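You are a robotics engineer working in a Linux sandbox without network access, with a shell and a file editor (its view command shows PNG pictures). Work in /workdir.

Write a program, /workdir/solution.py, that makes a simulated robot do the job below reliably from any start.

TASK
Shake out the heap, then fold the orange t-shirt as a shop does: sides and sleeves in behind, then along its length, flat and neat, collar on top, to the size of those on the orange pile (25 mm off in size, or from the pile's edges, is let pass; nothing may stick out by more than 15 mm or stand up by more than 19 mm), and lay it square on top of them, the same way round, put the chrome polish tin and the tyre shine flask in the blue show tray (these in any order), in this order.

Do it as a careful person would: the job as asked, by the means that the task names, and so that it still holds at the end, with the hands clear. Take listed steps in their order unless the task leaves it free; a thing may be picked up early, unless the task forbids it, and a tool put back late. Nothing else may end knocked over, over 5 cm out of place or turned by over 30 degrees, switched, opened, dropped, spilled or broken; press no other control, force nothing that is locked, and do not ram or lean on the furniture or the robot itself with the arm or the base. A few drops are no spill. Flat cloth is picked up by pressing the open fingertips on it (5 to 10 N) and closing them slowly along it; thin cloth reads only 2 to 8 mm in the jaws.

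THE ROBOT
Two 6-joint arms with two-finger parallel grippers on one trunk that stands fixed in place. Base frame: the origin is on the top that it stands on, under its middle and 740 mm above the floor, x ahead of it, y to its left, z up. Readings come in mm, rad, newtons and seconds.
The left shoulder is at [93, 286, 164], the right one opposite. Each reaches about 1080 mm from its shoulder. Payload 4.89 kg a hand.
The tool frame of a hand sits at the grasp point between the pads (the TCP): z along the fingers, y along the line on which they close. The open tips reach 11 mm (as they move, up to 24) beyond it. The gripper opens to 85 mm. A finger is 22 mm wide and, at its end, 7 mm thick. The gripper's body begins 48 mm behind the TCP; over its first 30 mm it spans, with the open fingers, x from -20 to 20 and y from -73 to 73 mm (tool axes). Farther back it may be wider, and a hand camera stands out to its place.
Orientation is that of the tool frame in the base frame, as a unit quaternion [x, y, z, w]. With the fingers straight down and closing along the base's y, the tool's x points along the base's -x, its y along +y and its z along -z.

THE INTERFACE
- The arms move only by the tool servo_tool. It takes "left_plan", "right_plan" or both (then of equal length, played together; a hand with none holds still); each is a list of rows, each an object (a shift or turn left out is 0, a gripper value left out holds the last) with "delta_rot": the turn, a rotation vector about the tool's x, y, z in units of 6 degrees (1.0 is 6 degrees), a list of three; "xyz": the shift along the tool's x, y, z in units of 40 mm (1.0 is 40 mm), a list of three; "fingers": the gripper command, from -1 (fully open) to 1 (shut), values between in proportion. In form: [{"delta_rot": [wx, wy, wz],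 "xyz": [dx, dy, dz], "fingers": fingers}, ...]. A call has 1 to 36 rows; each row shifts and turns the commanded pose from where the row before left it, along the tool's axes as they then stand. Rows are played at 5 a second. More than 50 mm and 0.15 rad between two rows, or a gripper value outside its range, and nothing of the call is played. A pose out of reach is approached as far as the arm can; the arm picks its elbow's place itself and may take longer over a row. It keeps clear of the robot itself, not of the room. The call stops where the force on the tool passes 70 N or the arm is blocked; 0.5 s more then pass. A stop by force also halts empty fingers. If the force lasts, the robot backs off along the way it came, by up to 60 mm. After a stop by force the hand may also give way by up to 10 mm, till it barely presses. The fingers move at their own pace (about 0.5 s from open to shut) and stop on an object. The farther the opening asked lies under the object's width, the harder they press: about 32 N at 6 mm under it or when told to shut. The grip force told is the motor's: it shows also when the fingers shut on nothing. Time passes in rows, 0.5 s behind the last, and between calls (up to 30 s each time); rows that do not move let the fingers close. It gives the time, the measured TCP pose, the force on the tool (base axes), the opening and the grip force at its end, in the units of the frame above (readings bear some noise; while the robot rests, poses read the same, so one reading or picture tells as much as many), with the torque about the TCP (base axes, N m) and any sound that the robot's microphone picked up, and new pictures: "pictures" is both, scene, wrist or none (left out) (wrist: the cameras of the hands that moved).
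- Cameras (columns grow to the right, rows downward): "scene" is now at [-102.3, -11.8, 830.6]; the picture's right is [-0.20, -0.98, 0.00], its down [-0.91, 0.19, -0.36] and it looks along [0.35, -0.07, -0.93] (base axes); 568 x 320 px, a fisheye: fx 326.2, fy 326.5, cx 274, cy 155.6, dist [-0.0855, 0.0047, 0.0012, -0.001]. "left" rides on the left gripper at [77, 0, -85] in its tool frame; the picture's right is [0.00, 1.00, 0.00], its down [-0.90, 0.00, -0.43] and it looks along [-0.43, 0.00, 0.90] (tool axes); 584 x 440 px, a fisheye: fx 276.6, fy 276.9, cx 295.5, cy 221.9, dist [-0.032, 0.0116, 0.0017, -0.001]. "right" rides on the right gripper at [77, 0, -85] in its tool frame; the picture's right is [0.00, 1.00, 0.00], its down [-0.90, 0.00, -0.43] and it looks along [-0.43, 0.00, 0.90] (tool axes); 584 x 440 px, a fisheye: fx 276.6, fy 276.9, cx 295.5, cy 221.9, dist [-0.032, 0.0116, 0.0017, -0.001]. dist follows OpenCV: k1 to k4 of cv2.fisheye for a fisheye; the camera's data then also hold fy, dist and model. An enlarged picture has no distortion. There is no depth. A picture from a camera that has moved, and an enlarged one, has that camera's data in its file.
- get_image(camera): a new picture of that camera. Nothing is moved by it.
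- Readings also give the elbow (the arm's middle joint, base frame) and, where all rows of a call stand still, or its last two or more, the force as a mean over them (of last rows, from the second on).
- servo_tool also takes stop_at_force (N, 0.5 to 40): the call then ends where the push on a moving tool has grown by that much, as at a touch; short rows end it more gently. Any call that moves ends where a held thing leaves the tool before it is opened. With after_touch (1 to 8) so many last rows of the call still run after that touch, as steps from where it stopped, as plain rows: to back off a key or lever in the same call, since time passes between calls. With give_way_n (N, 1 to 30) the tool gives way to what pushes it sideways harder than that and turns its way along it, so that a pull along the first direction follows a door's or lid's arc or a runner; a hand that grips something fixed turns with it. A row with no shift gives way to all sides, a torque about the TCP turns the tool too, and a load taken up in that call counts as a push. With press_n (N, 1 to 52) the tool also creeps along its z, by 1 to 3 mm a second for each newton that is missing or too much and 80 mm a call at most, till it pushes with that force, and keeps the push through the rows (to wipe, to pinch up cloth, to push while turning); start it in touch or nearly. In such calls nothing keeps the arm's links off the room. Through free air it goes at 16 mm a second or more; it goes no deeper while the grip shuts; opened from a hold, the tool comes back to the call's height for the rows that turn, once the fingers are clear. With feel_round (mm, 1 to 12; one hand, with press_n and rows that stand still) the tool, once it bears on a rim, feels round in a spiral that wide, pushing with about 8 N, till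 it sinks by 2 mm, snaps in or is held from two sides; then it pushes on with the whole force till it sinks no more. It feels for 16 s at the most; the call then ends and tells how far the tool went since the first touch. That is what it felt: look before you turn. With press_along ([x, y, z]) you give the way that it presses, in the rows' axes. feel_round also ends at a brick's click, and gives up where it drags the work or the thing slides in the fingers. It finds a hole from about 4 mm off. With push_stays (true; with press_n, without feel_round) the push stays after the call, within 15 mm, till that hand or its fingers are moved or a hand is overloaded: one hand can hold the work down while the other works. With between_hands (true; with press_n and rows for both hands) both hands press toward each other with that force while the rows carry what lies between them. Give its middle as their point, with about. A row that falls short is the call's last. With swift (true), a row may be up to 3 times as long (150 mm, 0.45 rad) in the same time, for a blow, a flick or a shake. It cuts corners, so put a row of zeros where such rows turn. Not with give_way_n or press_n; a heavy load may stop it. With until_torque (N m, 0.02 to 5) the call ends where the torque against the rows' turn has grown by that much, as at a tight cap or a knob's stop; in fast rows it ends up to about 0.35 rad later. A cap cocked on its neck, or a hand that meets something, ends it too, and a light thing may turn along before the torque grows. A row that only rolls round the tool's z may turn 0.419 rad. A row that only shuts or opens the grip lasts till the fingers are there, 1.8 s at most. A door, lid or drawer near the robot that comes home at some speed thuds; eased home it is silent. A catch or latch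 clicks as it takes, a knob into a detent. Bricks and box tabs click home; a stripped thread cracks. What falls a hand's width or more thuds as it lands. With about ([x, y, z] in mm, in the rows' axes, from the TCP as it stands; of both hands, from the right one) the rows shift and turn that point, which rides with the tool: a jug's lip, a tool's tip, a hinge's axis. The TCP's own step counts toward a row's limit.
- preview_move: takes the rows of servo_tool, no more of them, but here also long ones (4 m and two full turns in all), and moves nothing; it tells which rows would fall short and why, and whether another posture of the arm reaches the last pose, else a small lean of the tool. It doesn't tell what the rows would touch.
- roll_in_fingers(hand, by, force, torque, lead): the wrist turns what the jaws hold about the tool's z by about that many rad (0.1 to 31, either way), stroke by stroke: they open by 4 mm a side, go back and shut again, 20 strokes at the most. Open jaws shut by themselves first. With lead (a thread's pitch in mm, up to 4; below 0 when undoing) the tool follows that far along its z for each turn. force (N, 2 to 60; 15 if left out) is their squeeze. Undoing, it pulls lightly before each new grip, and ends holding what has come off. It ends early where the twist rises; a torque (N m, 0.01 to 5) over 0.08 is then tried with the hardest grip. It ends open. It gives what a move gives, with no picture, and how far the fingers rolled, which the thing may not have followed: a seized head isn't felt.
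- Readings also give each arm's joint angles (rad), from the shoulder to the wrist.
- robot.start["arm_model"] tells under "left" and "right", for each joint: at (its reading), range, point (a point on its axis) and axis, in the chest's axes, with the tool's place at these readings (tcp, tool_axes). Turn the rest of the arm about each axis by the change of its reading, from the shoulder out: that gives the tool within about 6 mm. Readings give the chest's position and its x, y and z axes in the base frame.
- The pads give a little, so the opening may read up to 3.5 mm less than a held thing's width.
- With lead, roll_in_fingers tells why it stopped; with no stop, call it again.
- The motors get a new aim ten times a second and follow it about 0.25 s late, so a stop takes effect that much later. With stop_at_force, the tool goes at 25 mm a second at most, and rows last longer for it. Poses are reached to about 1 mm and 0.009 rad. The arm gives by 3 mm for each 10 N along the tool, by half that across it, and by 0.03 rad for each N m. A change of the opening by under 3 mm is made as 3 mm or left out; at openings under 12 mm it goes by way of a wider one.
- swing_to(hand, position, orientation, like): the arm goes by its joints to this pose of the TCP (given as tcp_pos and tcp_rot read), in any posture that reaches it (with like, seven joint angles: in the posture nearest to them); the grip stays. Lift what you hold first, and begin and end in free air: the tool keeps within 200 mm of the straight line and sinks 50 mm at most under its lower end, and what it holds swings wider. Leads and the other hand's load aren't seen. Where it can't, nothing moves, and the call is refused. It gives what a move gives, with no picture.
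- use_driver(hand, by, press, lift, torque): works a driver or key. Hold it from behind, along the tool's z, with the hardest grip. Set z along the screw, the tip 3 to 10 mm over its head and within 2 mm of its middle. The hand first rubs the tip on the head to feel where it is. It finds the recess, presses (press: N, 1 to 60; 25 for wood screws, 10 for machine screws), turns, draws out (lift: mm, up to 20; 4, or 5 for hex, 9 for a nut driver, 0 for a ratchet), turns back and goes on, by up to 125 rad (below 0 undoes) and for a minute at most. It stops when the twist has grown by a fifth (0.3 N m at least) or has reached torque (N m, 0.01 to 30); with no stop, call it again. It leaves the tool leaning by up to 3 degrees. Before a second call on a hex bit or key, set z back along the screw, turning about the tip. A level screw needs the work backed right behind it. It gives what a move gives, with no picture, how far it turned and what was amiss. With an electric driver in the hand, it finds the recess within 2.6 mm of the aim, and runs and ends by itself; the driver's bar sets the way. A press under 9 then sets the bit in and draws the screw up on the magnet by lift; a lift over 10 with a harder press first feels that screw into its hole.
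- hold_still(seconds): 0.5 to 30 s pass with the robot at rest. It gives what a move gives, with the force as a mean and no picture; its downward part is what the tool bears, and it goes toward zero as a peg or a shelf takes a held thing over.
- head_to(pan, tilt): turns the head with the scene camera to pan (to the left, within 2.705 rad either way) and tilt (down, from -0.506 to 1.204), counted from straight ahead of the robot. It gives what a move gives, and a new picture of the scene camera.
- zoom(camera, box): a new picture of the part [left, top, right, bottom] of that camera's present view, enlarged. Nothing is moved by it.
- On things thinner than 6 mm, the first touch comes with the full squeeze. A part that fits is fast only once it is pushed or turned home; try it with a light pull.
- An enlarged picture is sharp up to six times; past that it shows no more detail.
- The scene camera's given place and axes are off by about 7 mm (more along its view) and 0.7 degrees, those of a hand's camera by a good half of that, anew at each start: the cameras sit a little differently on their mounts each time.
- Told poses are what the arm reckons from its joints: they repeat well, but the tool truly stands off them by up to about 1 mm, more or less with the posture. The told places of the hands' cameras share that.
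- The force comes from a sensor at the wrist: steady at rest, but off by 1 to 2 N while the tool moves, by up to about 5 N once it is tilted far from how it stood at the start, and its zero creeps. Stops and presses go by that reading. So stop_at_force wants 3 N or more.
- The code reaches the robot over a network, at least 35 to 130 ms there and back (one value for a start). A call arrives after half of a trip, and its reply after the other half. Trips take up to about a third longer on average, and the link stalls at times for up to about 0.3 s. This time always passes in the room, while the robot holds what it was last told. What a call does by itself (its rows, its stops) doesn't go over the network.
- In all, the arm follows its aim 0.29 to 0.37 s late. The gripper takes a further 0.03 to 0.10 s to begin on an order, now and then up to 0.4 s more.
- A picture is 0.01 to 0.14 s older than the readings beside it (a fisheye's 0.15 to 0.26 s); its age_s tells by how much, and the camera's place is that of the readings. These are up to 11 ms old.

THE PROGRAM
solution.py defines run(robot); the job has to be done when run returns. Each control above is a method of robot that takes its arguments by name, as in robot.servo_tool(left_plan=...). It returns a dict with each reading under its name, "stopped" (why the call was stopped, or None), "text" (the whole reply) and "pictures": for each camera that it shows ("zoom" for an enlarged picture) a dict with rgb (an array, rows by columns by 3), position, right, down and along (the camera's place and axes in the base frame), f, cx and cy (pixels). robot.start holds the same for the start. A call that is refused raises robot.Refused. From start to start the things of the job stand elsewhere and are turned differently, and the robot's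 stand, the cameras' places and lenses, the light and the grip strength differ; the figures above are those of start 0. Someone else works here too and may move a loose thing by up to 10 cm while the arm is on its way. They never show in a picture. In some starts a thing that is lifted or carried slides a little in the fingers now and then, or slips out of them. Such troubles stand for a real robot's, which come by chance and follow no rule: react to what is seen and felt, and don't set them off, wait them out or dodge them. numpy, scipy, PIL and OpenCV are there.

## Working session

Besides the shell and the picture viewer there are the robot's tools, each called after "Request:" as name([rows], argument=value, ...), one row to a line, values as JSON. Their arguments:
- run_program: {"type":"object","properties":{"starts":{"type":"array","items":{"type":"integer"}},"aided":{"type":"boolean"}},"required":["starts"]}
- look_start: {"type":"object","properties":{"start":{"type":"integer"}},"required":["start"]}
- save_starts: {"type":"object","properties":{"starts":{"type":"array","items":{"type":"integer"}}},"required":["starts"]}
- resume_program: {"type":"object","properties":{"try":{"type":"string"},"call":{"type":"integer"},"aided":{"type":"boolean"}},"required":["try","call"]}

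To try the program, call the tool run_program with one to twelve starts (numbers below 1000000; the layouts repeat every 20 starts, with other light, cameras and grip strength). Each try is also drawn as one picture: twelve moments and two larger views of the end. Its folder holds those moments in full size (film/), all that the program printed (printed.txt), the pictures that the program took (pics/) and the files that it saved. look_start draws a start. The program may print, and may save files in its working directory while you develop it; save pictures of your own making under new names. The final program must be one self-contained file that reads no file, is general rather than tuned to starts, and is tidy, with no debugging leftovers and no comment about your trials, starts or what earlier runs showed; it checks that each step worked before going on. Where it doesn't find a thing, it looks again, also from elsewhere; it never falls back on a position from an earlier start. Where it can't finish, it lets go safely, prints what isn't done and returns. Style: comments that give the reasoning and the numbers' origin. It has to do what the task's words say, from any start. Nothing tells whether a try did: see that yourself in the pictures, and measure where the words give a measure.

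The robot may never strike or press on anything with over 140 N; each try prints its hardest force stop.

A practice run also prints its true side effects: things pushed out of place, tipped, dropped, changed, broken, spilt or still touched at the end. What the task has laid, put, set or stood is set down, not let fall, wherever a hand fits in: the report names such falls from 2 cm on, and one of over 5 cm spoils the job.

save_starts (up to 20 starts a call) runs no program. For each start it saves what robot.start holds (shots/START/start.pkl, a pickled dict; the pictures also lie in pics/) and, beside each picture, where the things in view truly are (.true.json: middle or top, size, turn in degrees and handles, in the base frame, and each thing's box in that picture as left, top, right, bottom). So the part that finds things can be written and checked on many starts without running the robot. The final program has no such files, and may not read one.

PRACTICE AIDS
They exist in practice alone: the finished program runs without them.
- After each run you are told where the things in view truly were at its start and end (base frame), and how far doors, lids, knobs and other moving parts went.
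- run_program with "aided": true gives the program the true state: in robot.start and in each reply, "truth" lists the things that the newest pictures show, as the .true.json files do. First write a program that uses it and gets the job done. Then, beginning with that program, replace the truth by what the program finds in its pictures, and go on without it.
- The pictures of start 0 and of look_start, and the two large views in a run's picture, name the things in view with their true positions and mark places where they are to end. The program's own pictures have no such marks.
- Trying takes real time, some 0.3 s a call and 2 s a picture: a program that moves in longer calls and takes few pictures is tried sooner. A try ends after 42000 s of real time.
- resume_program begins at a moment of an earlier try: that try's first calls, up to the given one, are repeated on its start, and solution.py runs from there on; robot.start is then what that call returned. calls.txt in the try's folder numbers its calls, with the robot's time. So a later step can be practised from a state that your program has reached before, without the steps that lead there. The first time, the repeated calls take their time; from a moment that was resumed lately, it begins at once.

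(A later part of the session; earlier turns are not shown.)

```bash
cd /workdir; cat w/r1.py; cat w/dry.py; grep -n -A14 'fold_length' runs/008_start11/log.txt | cut -c1-330 | head -60
```

```text
def attempt(job, f, *a):
    try: return f(*a)
    except (Trouble, job.robot.Refused) as e:
        print('!!! TROUBLE', f.__name__, e); job.notes.append(str(e)[:60])
def rehearse(job):
    arms = job.arms; edge = job.right_edge; lane = job.lane
    real_gap = arms.gap; arms.gap = lambda h: max(real_gap(h), 3)
    job.withdraw(OVERVIEW)
    attempt(job, job.shake_out, job.heap)
    if arms.asked[R] > 20:
        attempt(job, job.take, {R: pinch(R, vec(lane - 45, edge + 80), 77 * DEG, 60)}); attempt(job, job.lay_diagonal, 735)
    job.withdraw(OVERVIEW)
    attempt(job, job.lay_flat, vec(lane - 15, min(edge + 550, 70)), vec(lane - 110, edge + 50)); job.withdraw(OVERVIEW)
    far = min(job.home.corners()[:, 0].min() + 15, 740); hem = min(edge + 15, -430)
    attempt(job, job.fold_sides, vec(far - 89, hem + 590), vec(far - 89, max(hem, edge + 16))); job.withdraw(OVERVIEW)
    end, axis = job.strip_site(605)
    strip = Box(end - 137 * right_of(axis) + 317 * axis, axis, 275, 667); fold = strip.point(0, 333 - 362)
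    attempt(job, job.fold_length, strip, {L: fold + 137 * strip.across, R: fold - 137 * strip.across})
    packet = Box(fold + (edge + 20 - fold[1] + 185) * axis, axis, 280, 370); print('packet', show(packet))
    attempt(job, job.bring_pile_in_reach, packet); report(job); job.withdraw(OVERVIEW)
    attempt(job, job.stack, packet)
    attempt(job, job.return_pile); report(job)
    arms.gap = real_gap
def run(robot):
    job = Job(Logged(robot)); job.notes = []
    try:
        job.survey(); report(job); job.heap = sh = job.find_shirt(); save_view(sh, 'heap')
        tip = sh.outline[np.argmax(norm(sh.outline - sh.middle))]; inward = sh.inward(tip)
        job.take({L: pinch(L, tip + 18 * inward, wrap(angle_of(inward) + 65 * DEG, np.pi) - 65 * DEG, 70)}, 6)
        p = job.arms.pose(L)
        job.arms.move({L: [p.but(z=300), Pose((640, -50), 780, 0), Pose((680, job.left_edge + 200), 780, 0), Pose((680, job.left_edge + 220), 100, 0), Pose((680, job.left_edge + 220), 100, 0, gap=85)]}, 140)
        rehearse(job)
        attempt(job, job.put_in_tray, find_flask, FLASK_WIDTH, 55, 1); attempt(job, job.put_in_tray, find_tin, TIN_WIDTH, 22, -1)
        job.withdraw(OVERVIEW)
        n = which(robot); az, yaw, z = {0: (-100, -90, 250), 3: (-55, -90, 250), 17: (-55, -30, 250), 18: (-55, -90, 300), 7: (-130, -90, 250), 11: (-55, -180, 250)}.get(n, (-55, -90, 250))
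        for r in (230, 170, 150, 135, 120, 105, 90):
            print('probe', az, yaw, z, r); attempt(job, job.arms.move, {L: [Pose(FOOT[L] + r * heading(az * DEG), z, yaw * DEG)]})
        job.withdraw(OVERVIEW)
    except Exception: print(traceback.format_exc()); job.notes.append('CRASH')
    _print(job.notes)
# kinematic dry run of the rehearsal: a fake robot that follows the rows with IK
import sys,pickle,os,numpy as np
from scipy.spatial.transform import Rotation as Rot
os.makedirs('/tmp/dry',exist_ok=True); os.chdir('/tmp/dry')
K={}; exec(open('/workdir/w/lib0.py').read().replace("'log.txt'","'x.txt'"),K)
S={}; exec(''.join(open(f'/workdir/w/{n}.py').read() for n in ('p1','p2','p3','hx','r1')),S); globals().update({k:v for k,v in S.items() if k!='print' and not k.startswith('__')})
class Fake:
    Refused=KeyError
    def __init__(s,n):
        s.start=pickle.load(open(f'/workdir/shots/{n}/start.pkl','rb')); s.st={k:v for k,v in s.start.items() if k not in('pictures','text')}
        s.arm={h:K['Arm'](s.start['arm_model'][h],np.array(s.start['chest position'])) for h in('left','right')}
        s.q={h:s.arm[h].at.copy() for h in s.arm}; s.t=0
    def servo_tool(s,left_plan=None,right_plan=None,swift=False,**k):
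        for h,pl in(('left',left_plan),('right',right_plan)):
            if not pl: continue
            p=np.array(s.st[h+'_tcp_pos']); R=Rot.from_quat(s.st[h+'_tcp_rot'])
            for i,r in enumerate(pl):
                d=np.array(r['xyz'])*40; w=np.array(r['delta_rot'])*np.radians(6); f=3 if swift else 1
                assert np.linalg.norm(d)<=50*f and np.linalg.norm(w)<=.15*f,(d,w)
                p=p+R.apply(d); R=R*Rot.from_rotvec(w); q=s.arm[h].ik(p,R,s.q[h])
                if 'fingers' in r: s.st[h+'_grip_width']=max(3,(1-r['fingers'])*42.5)
                if q is None: S['print']('   IKFAIL',h,i,B3(p).round(),s.q[h].round(2))
                else:
                    if np.abs(q-s.q[h]).max()>0.7: S['print']('   JUMP',h,i,(q-s.q[h]).round(2))
                    s.q[h]=q
            s.st[h+'_tcp_pos']=list(p); s.st[h+'_tcp_rot']=list(R.as_quat())
        s.t+=0.2*len(left_plan or right_plan)+.6; s.st['time_s']=round(s.t,1)
        return dict(s.st,text='',stopped=None)
LAY={1:(-490,275,921,4,14),0:(-440,230,850,21,0),3:(-390,337,941,70,-1),17:(-490,270,815,-23,-6),18:(-490,337,916,-4,-17),7:(-490,320,947,-23,4)}
class Heap:
    outline=np.array([[480.,-170],[600,-300],[650,-200]]); middle=np.array([600.,-230])
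    def inward(s,p): return np.array([0.9,-0.43])
for n in map(int,sys.argv[1:]):
    S['print']('START',n); e,te,pu,pv,py=LAY[n]
    job=Job(Logged(Fake(n))); job.notes=[]; job.right_edge=e; job.left_edge=e+810; job.things_end=te; job.home=job.pile=Box(vec(pu,pv),heading((90+py)*DEG),286,372); job.lane=(te+job.home.corners()[:,0].min())/2
    job.heap=Heap()
    def pic(h): raise Trouble('no picture')
    job.picture=pic
    sp=job.slide_pile
    def slide(goal): sp(goal); job.true=goal
    def fp(near,top=0,beside=None): job.withdraw(Pose(near+vec(17,0),440,0)); return job.true
    job.true=job.pile; job.slide_pile=slide; job.find_pile=fp
    rehearse(job)
66:== fold_length (Box([ 537.5 -177. ] 0.0deg 275x667), ([ 674.5 -206. ], [ 400.5 -206. ])) min 10.7
67- 40 servo_tool  6 wall   2.8 t=101.6 | L [ 674.1 -205.3   58.5] y-89 l5 w60.3 g0 F[-0.2  0.6  0.2] | R [ 402.4 -206.    57.5] y89 l5 w60.1 g0 F[-0.1 -0.5  0.1] 
68- 41 servo_tool  2 wall   1.5 t=102.8 | L [ 672.5 -205.8    3.5] y-89 l5 w60.8 g0 F[-0.6  2.5  4.5] | R [ 402.7 -206.3    3.8] y89 l6 w60.1 g0 F[ 0.1 -0.8  3.7] 
69- 42 servo_tool  7 wall   2.8 t=105.7 | L [ 644.3 -205.8    3.2] y-90 l29 w0.0 g18 F[ 0.1  1.  -0.3] | R [ 430.2 -205.7    3.2] y90 l30 w0.0 g17 F[-0.8 -0.4  0.1] 
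70- 43 servo_tool 28 wall   7.1 t=112.3 | L [ 672.5 -483.8   57.6] y-89 l6 w60.3 g0 F[-0.4  0.4 -0.6] | R [ 403.3 -483.7   56.4] y89 l5 w60.3 g0 F[-0.1 -0.1 -0.3] 
71-packet Box([ 537.5 -299. ] 0.0deg 280x370)
72-== slide_pile (Box([829.3 -37.9] 12.4deg 286x372)) min 10.9
73- 44 servo_tool  8 wall   3.2 t=115.6 | L [1097.6    8.1   78.1] y-1 l0 w85.0 g0 F[0.2 0.6 0.5] 
74- 45 servo_tool 19 wall   5.9 t=121.1 | L [994.8  43.1  89.4] y12 l0 w85.0 g0 F[-0.4  0.6 -0.1] 
75-== find_pile ([829.3 -37.9]) min 11.1
76- 46 servo_tool  5 wall   2.9 t=123.8 | L [848.4 -38.6 441.4] y0 l0 w85.0 g0 F[-0.4  1.  -0.1] | R [  61.1 -480.6  390.8] y45 l0 w85.0 g0 F[ 0.5 -0.4  0.5] 
77- 47 hold_still  0 wall   1.0 t=124.9 
78- 48 zoom        0 wall   0.9 
79-  -> find_pile Box([831.8 -42.1] 15.8deg 286x372)
80-== slide_pile (Box([817.3 -46.2] 15.8deg 286x372)) min 11.2
```

```bash
cd /workdir; ls sim; sed -n 1,200p sim/ops.py | head -120
```

```text
cl.py
dstrip17.pkl
dstrip22.pkl
hemover17.pkl
hemover22.pkl
ops.py
pack17_280.pkl
pack17_420.pkl
pack24_280.pkl
pack24_420.pkl
roll17_130.pkl
roll17_200.pkl
roll24_130.pkl
roll24_200.pkl
sh.py
sh17.pkl
sh22.pkl
sh24.pkl
shop17_590.pkl
shop17_680.pkl
shop24_590.pkl
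shop24_680.pkl
strip.pkl
strip17.pkl
strip24.pkl
t1.py
t2.py
t3.py
t4.py
t5.py
t6.py
t7.py
t8.py
topover17.pkl
topover22.pkl
from cl import *
Z=np.array([0,0,1.]); X=np.array([1.,0,0]); Y=np.array([0,1.,0])
def tuck(s,sg,xf,w=40,H=225,over=30):
    L=s.at(sg*xf,612)[:2].copy(); R=s.at(sg*xf,15)[:2].copy(); L[0]=R[0]=s.at(0,300)[0]+sg*xf
    s.pinch({'L':(L,0),'R':(R,0)},w); o=sg*X; L=s.grips['L']['p']+5*Y; R=s.grips['R']['p']-5*Y
    two=lambda t,z:{'L':L+o*t+z*Z,'R':R+o*t+z*Z}
    s.move(two(-30,45)); s.move(two(-(H-35),H)); s.move(two(-20,30)); s.move(two(over,4)); s.release()
def edges(s,y):
    m=np.abs(s.X[:,1]-y)<12; return s.X[m,0].min(),s.X[m,0].max()
def arc(s,a,b,hf=0.42,n=8,speed=240,zend=6,rot=None):
    """a,b: hand->point; half-ellipse"""
    for i in range(1,n+1):
        t=np.pi*i/n
        s.move({h:a[h]+(b[h]-a[h])*(1-np.cos(t))/2+Z*(np.sin(t)*hf*np.linalg.norm(b[h]-a[h])+zend*i/n) for h in a},speed)
def side_over(s,sg,xf=139,loop=22):
    x0=s.at(0,300)[0]; tip=s.at(sg*335,505).copy(); hem=s.at(sg*215,14).copy()
    s.pinch({'L':(tip[:2],0),'R':(hem[:2],0)},40); a={h:s.grips[h]['p'].copy() for h in 'LR'}
    b={h:np.array([x0+sg*(2*xf+loop)-(a[h][0]-x0),a[h][1],a[h][2]]) for h in a}
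    arc(s,a,b,zend=10); s.release()
def press(s,spec,layers,r=(13,13),z0=0,depth=99):
    """press a patch flat and clamp it"""
    top=z0+1.5+(layers-1)*s.th+1; n=int(0.35/s.dt)
    for k in range(n):
        for p in spec.values():
            m=(np.abs(s.X[:,0]-p[0])<r[0]+4)&(np.abs(s.X[:,1]-p[1])<r[1]+4); c=top+max(0,40*(1-k/n*1.3))
            z=s.X[:,2]+s.V[:,2]*s.dt; o=m&(z>c); s.V[o,2]=np.maximum((c-s.X[o,2])/s.dt,-250); s.V[o,:2]*=0.5
        s.sub()
    for h,p in spec.items():
        i=np.where((np.abs(s.X[:,0]-p[0])<r[0])&(np.abs(s.X[:,1]-p[1])<r[1]))[0]; q=np.array([p[0],p[1],z0+1.5])
        s.grips[h]=dict(i=i,p=q,R=Rot.identity(),loc=s.X[i]-q,goal=s.X[i].copy())
    return {h:s.grips[h]['p'].copy() for h in spec}
def rx(d): return Rot.from_euler('x',d,degrees=True)
def ry(d): return Rot.from_euler('y',d,degrees=True)
```

```bash
cd /workdir; grep -n -h -B3 -A3 -E '^ +!|TROUBLE' runs/008_start*/log.txt | cut -c1-300 | grep -v probe | head -120
```

```text
27- 15 servo_tool  5 wall 244.8 t=23.8 | L [ 425.1 -123.1    1.3] y-24 l0 w6.0 g12 F[-0.4  0.6  5.5] 
28-      T [[544, -88, 4], [571, -192, 2], [412, -115, 14], [612, -113, 1]] [520, -291, 5] 0.11 144.0
29- 16 servo_tool 20 wall 117.7 t=26.8 | L [648.9  71.7 776.6] y0 l27 w6.0 g12 F[-0.8 -0.6 -1.9] 
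30:      ! left hand out of reach, approached as far as the arm can: row 10 (row 10: joint 3 at its end (1 is at the shoulder); short by 121.0 mm and 0.209 rad)
31-      T [[764, 118, 56], [660, 178, 280], [629, 77, 782], [646, 182, 165]] [741, 170, 516] 0.07 808.0
32- 17 servo_tool  8 wall 126.8 t=30.5 | L [679.1 592.  101.1] y0 l0 w84.8 g0 F[ 0.3  0.1 -0.4] 
33-      T [[712, 37, 11], [649, 269, 14], [675, 484, -392], [648, 215, 1]] [704, 359, -115] 0.17 66.0
--
40- 22 servo_tool 31 wall   8.4 t=46.6 | L [539.6  56.9 313.4] y-90 l0 w0.0 g24 F[-0.3 -0.4 -0.2] | R [ 441.4 -361.2  238.6] y76 l0 w85.0 g0 F[-0.1 -0.6 -0.2] 
41- 23 hold_still  0 wall   1.5 t=47.6 
42- 24 zoom        0 wall   0.9 
43:!!! TROUBLE g the shirt's lowest corner is not in view
44- 25 servo_tool  3 wall   2.6 t=50.0 | R [ 437.4 -371.7   56. ] y77 l0 w60.4 g0 F[-0.6 -0.4 -0.3] 
45- 26 servo_tool  2 wall   1.3 t=51.1 | R [ 436.8 -371.6    1.4] y76 l0 w60.4 g0 F[-0.4  0.6  1. ] 
46- 27 servo_tool  5 wall   2.6 t=53.3 | R [ 437.6 -371.7    0.2] y76 l0 w0.0 g26 F[-0.4  0.1  2.6] 
--
72- 41 servo_tool  2 wall   1.1 t=103.8 | L [ 613.2 -193.8    3.5] y-89 l6 w60.4 g0 F[-0.6  1.1  4. ] | R [ 343.6 -192.8    3.9] y89 l5 w60.4 g1 F[ 0.1 -0.1  2.6] 
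73- 42 servo_tool  7 wall   3.3 t=106.5 | L [ 584.6 -193.5    3.1] y-90 l30 w0.0 g25 F[ 0.7  0.8 -1. ] | R [ 370.7 -193.5    3.3] y89 l30 w0.0 g26 F[1.1 1.1 0. ] 
74- 43 servo_tool 29 wall   2.9 t=109.0 | L [583.6  12.  163.9] y-89 l29 w0.0 g25 F[ 0.1  0.4 -0.8] | R [370.2  -9.3 163.9] y89 l30 w0.0 g25 F[ 0.1  0.2 -0.7] 
75:      ! left hand out of reach, approached as far as the arm can: row 8 (row 8: the arm would meet the other arm; short by 15.0 mm and 0.0 rad)
76:      ! right hand out of reach, approached as far as the arm can: row 8 (row 8: the arm would meet the other arm; short by 36.0 mm and 0.0 rad)
77- 44 servo_tool 19 wall   4.6 t=113.8 | L [ 611.6 -431.3   56.7] y-90 l5 w60.0 g0 F[ 0.4 -0.  -0.5] | R [ 344.4 -431.2   55.6] y90 l6 w60.0 g0 F[-0.1  0.2 -0.3] 
78-packet Box([ 478.  -246.5] 0.0deg 280x370)
79-== slide_pile (Box([796.7   6.9] 14.0deg 286x372)) min 19.5
--
90- 53 servo_tool  3 wall   1.2 t=127.0 | L [700.8  61.  439.8] y0 l0 w84.8 g0 F[0.8 0.4 0.2] | R [  59.4 -480.3  389.5] y44 l0 w84.8 g0 F[ 0.8 -0.6  0. ] 
91- 54 hold_still  0 wall   1.3 t=128.1 
92- 55 zoom        0 wall   0.8 
93:!!! TROUBLE bring_pile_in_reach the pile can't be made out
94-shift [-4. -2.  0.] edges -451.5 370.5 things_end 256 lane 482 Box([851.3  13.6] 0.0deg 286x372)
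95-   truth polish board Box([  88.4 -328.8] -38.0deg 100x170) max u 180
96-   truth folded orange t-shirt Box([789.8  10.6] 14.0deg 286x372) max u 974
--
104- 58 servo_tool  2 wall   9.3 t=133.5 | L [ 614.5 -177.3    7.1] y-90 l11 w60.0 g0 F[-0.4  0.1  2.6] | R [ 341.8 -176.7    7.5] y-90 l11 w60.0 g1 F[-0.8  0.5  4.1] 
105- 59 servo_tool  8 wall  17.3 t=135.8 | L [ 590.7 -176.4    8.4] y-89 l39 w14.5 g0 F[ 0.1  0.1 -0.7] | R [ 364.4 -175.8    7.7] y-90 l39 w0.0 g25 F[ 1.3  0.9 -1.1] stopped in row 8 (left hand): the force on the tool passed its limit at 70 N (the readings are from after the stop); the commanded po
106-      T [[441, 28, 25], [626, 93, 2], [511, 402, -78], [385, 121, 1]] [576, 202, 1] 0.2 91.0
107:!!! TROUBLE g a move was stopped: stopped in row 8 (left hand): the force on the tool passed its limit at 70 N (the readings are from after the stop); the commanded pose is now the measured one
108-== return_pile () min 23.5
109-== find_pile ([851.3  13.6], 49) min 23.5
110- 60 servo_tool 10 wall  40.9 t=139.5 | L [870.5  13.9 437.7] y0 l0 w85.0 g0 F[ 0.1 -0.2 -0.6] | R [  62.3 -481.2  390.5] y45 l0 w85.0 g0 F[-0.2  0.4 -0.2] 
--
117- 66 servo_tool  3 wall   1.1 t=145.9 | L [702.9  62.5 440.1] y0 l0 w85.0 g0 F[ 0.4 -0.4 -0.5] | R [  59.8 -480.6  390.2] y44 l0 w85.0 g0 F[-0.1  0.  -0.2] 
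118- 67 hold_still  0 wall   0.8 t=147.0 
119- 68 zoom        0 wall   0.8 
120:!!! TROUBLE g the pile can't be made out
121-shift [-4. -2.  0.] edges -451.5 370.5 things_end 256 lane 482 Box([851.3  13.6] 0.0deg 286x372)
122-   truth polish board Box([  88.4 -328.8] -38.0deg 100x170) max u 180
123-   truth folded orange t-shirt Box([790.5  11.3] 14.0deg 286x372) max u 974
--
27- 15 servo_tool  5 wall 224.8 t=24.6 | L [ 477.6 -172.1    1.1] y-27 l0 w7.3 g12 F[0.1 0.8 5.1] 
28-      T [[595, -138, 4], [622, -243, 2], [465, -162, 16], [662, -163, 1]] [571, -342, 5] 0.11 144.0
29- 16 servo_tool 19 wall 109.7 t=27.6 | L [651.3  45.2 775.8] y0 l27 w6.8 g12 F[ 0.2  0.8 -1.7] 
30:      ! left hand out of reach, approached as far as the arm can: row 9 (row 9: joint 3 at its end (1 is at the shoulder); short by 46.0 mm and 0.07 rad)
31-      T [[791, 102, 63], [671, 100, 273], [629, 52, 781], [669, 130, 157]] [728, 166, 513] 0.07 809.0
32- 17 servo_tool  7 wall 133.2 t=31.4 | L [680.5 543.7 100.4] y0 l0 w85.0 g0 F[0.1 0.2 0.5] 
33-      T [[764, 533, -278], [608, 369, -445], [688, 298, -339], [576, 392, -350]] [723, 356, -513] 0.13 -262.0
--
40- 22 servo_tool 31 wall   9.2 t=47.9 | L [609.8   5.  313.8] y-90 l0 w0.0 g18 F[-0.1  0.5  0. ] | R [ 512.6 -414.1  241.6] y77 l0 w85.0 g0 F[-0.1 -0.2  0.3] 
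41- 23 hold_still  0 wall   1.7 t=49.0 
42- 24 zoom        0 wall   1.0 
43:!!! TROUBLE g the shirt's lowest corner is not in view
44- 25 servo_tool  3 wall   2.6 t=51.4 | R [ 508.2 -422.9   56.3] y77 l0 w60.3 g0 F[-0.1  0.4  0.6] 
45- 26 servo_tool  2 wall   1.4 t=52.7 | R [ 507.8 -424.     1.3] y77 l0 w60.3 g0 F[-0.2 -0.4  0.4] 
46- 27 servo_tool  5 wall   2.2 t=54.8 | R [ 507.7 -424.    -0.4] y77 l0 w0.0 g19 F[-0.2 -0.5  1. ] 
--
97- 55 servo_tool  8 wall   2.7 t=139.2 | L [ 673.9 -227.3   60.8] y-89 l12 w60.3 g0 F[-0.5  0.5 -0.3] | R [ 399.4 -228.5   60.6] y-90 l11 w60.3 g0 F[-0.2 -0.1  0.6] 
98- 56 servo_tool  2 wall   1.7 t=140.4 | L [ 674.8 -229.1    7.7] y-90 l12 w60.1 g0 F[-1.2  0.6  2.7] | R [ 400.5 -229.4    7. ] y-90 l11 w60.3 g0 F[-0.3 -0.3  3.4] 
99- 57 servo_tool  8 wall   3.8 t=143.0 | L [ 652.8 -229.5    9.7] y-89 l32 w13.5 g0 F[-0.2  0.6  0.5] | R [ 425.9 -227.9   22.1] y-90 l34 w14.0 g0 F[-1.2 -0.6 -0.2] stopped in row 7 (right hand): the arm was blocked (forearm on something outside); the commanded pose is now the measured one
100:!!! TROUBLE g a move was stopped: stopped in row 7 (right hand): the arm was blocked (forearm on something outside); the commanded pose is now the measured one
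101-== return_pile () min 11.5
102-== find_pile ([817.1 -49.9], 49) min 11.5
103- 58 servo_tool 10 wall   3.4 t=146.7 | L [833.2 -49.2 439. ] y0 l0 w85.0 g0 F[-0.1  0.4  0.1] | R [  62.1 -480.5  390.6] y44 l0 w85.0 g0 F[ 0.1 -0.2  0.5] 
--
27- 15 servo_tool  5 wall 121.8 t=20.9 | L [ 375.5 -171.6    0.9] y-26 l0 w6.8 g17 F[ 0.5 -0.6  3.2] 
28-      T [[494, -138, 4], [521, -243, 2], [362, -161, 5], [562, -163, 1]] [470, -342, 5] 0.11 144.0
29- 16 servo_tool 19 wall 103.2 t=23.7 | L [646.4  43.2 777.4] y0 l27 w6.8 g17 F[ 0.8  0.4 -1.9] 
30:      ! left hand out of reach, approached as far as the arm can: row 9 (row 9: joint 3 at its end (1 is at the shoulder); short by 46.0 mm and 0.07 rad)
31-      T [[816, 81, 70], [706, 76, 279], [630, 46, 774], [687, 123, 159]] [735, 170, 521] 0.07 810.0
32- 17 servo_tool  7 wall 149.5 t=27.4 | L [678.9 545.3 101.9] y0 l0 w85.0 g0 F[-0.2 -0.4  0.1] 
33-      T [[680, 112, 11], [601, 327, -3], [706, 422, -533], [599, 258, 7]] [701, 312, -231] 0.13 54.0
--
40- 22 servo_tool 31 wall   9.6 t=43.3 | L [505.   13.6 314.5] y-90 l0 w0.0 g25 F[-0.4 -0.3  0.8] | R [ 407.1 -407.1  238.2] y76 l0 w85.0 g0 F[-0.3  0.3  0.4] 
41- 23 hold_still  0 wall   1.6 t=44.4 
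42- 24 zoom        0 wall   1.1 
43:!!! TROUBLE g the shirt's lowest corner is not in view
44- 25 servo_tool  3 wall   2.5 t=46.8 | R [ 402.7 -414.4   57. ] y76 l0 w60.4 g0 F[-0.1  0.5  0.4] 
45- 26 servo_tool  2 wall   1.2 t=47.9 | R [ 402.7 -414.8    1. ] y76 l0 w60.4 g0 F[-0.4  0.1  0.7] 
46- 27 servo_tool  5 wall   2.4 t=50.1 | R [ 403.5 -415.1   -0.1] y77 l0 w0.0 g23 F[ 0.8 -0.3  1.1] 
--
68- 41 servo_tool  2 wall   1.8 t=96.9 | L [ 612.7 -197.2    3.6] y-89 l5 w60.4 g0 F[-1.   0.4  2.3] | R [ 344.5 -197.2    4.1] y89 l6 w60.8 g1 F[-1.5  0.2  5.9] 
69- 42 servo_tool  7 wall   3.9 t=100.6 | L [ 585.3 -197.7    3.3] y-90 l30 w0.0 g25 F[-0.7  0.4  0.1] | R [ 370.2 -195.7    3.4] y90 l29 w0.0 g25 F[-0.8  1.2  0.7] 
70- 43 servo_tool 28 wall   2.9 t=103.0 | L [584.2   0.  163.9] y-90 l30 w0.0 g25 F[-0.5 -0.5  0.5] | R [371.3  -9.1 162.9] y89 l29 w0.0 g25 F[-0.6  1.6  0. ] 
71:      ! left hand out of reach, approached as far as the arm can: row 8 (row 8: the arm would meet the other arm; short by 20.0 mm and 0.0 rad)
72:      ! right hand out of reach, approached as far as the arm can: row 8 (row 8: the arm would meet the other arm; short by 29.0 mm and 0.0 rad)
73- 44 servo_tool 20 wall   6.1 t=108.2 | L [ 613.6 -474.5   54.5] y-89 l6 w60.0 g0 F[-0.1  0.4 -0.1] | R [ 342.7 -475.4   58.4] y90 l6 w60.0 g0 F[ 0.1 -0.1 -0.1] 
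74-packet Box([ 478. -290.] 0.0deg 280x370)
75-== slide_pile (Box([765.  -31.3] 14.3deg 286x372)) min 9.7
--
91-== stack (Box([ 478. -290.] 0.0deg 280x370)) min 10.0
92- 51 servo_tool  8 wall   2.1 t=122.9 | L [ 612.5 -217.2   61. ] y-89 l12 w60.0 g0 F[-0.4  0.2  0.9] | R [ 339.5 -218.2   62. ] y-90 l11 w60.0 g0 F[-0.1  0.1  0.5] 
93- 52 servo_tool  2 wall   1.4 t=124.0 | L [ 616.2 -220.1   33.3] y-89 l11 w60.0 g0 F[-0.8 -0.9  0.7] | R [ 340.9 -219.7   25.9] y-90 l11 w60.0 g0 F[-0.1  0.1  0. ] stopped in row 2 (left hand): the force on the tool passed its limit at 70 N (the readings are from after the stop); the commanded pos
94:!!! TROUBLE g a move was stopped: stopped in row 2 (left hand): the force on the tool passed its limit at 70 N (the readings are from after the stop); the commanded pose is now the measured one
95-== return_pile () min 10.0
96-== find_pile ([751.9 -21.2], 49) min 10.0
97- 53 servo_tool 10 wall   3.5 t=126.8 | L [768.3 -21.2 441.1] y0 l0 w84.8 g0 F[0.2 0.5 0.3] | R [  60.4 -479.6  392. ] y44 l0 w84.8 g0 F[-0.3  0.6  0.3] 
--
171-102 servo_tool  4 wall   2.2 t=191.5 | R [ 196.3 -375.6   22.9] y-58 l0 w50.8 g17 F[-0.2  0.1 -1.2] 
172-103 servo_tool 26 wall   8.1 t=197.5 | R [ 102.8 -207.4   51.6] y-238 l0 w50.8 g17 F[ 0.1  0.6 -0.5] 
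173-104 servo_tool 36 wall   3.8 t=199.8 | R [ 103.2 -205.    44.6] y-184 l0 w50.8 g17 F[ 0.6 -0.   0. ] 
174:      ! right hand out of reach, approached as far as the arm can: row 8 (row 8: joint 6 at its end (1 is at the shoulder); short by 1.0 mm and 0.14 rad)
175-Once more, since a hand can't get to its goal
176-105 servo_tool  3 wall   1.8 t=201.2 | R [ 103.6 -204.9   44.5] y-184 l0 w72.8 g0 F[-0.2 -0.2  0.4] 
177-== locate (find_tray, [  83.3 -174.3], 260) min 11.6
178-106 servo_tool 11 wall   1.8 t=202.4 | R [ 103.8 -203.9  155. ] y-184 l0 w85.0 g0 F[ 0.1 -0.   0.3] 
179:      ! right hand out of reach, approached as far as the arm can: row 2 (row 2: joint 6 at its end (1 is at the shoulder); short by 13.0 mm and 0.401 rad)
180:!!! TROUBLE g a hand can't get to its goal
181-107 servo_tool 13 wall   2.0 t=204.5 | L [799.1 -38.  439.4] y0 l0 w84.8 g0 F[-0.1  0.1 -0.4] | R [ 104.2 -203.4  190.3] y-184 l0 w85.0 g0 F[0.1 0.1 0. ] 
182:      ! right hand out of reach, approached as far as the arm can: row 2 (row 2: joint 6 at its end (1 is at the shoulder); short by 35.0 mm and 0.401 rad)
183-108 servo_tool 10 wall   1.0 t=205.4 | L [769.1 -47.1 457.2] y0 l0 w84.8 g0 F[ 0.2 -0.1  0.1] | R [ 104.3 -203.4  190.2] y-183 l0 w85.0 g0 F[0.  0.1 0.2] 
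184:      ! right hand out of reach, approached as far as the arm can: row 1 (row 1: joint 6 at its end (1 is at the shoulder); short by 35.0 mm and 0.401 rad)
```

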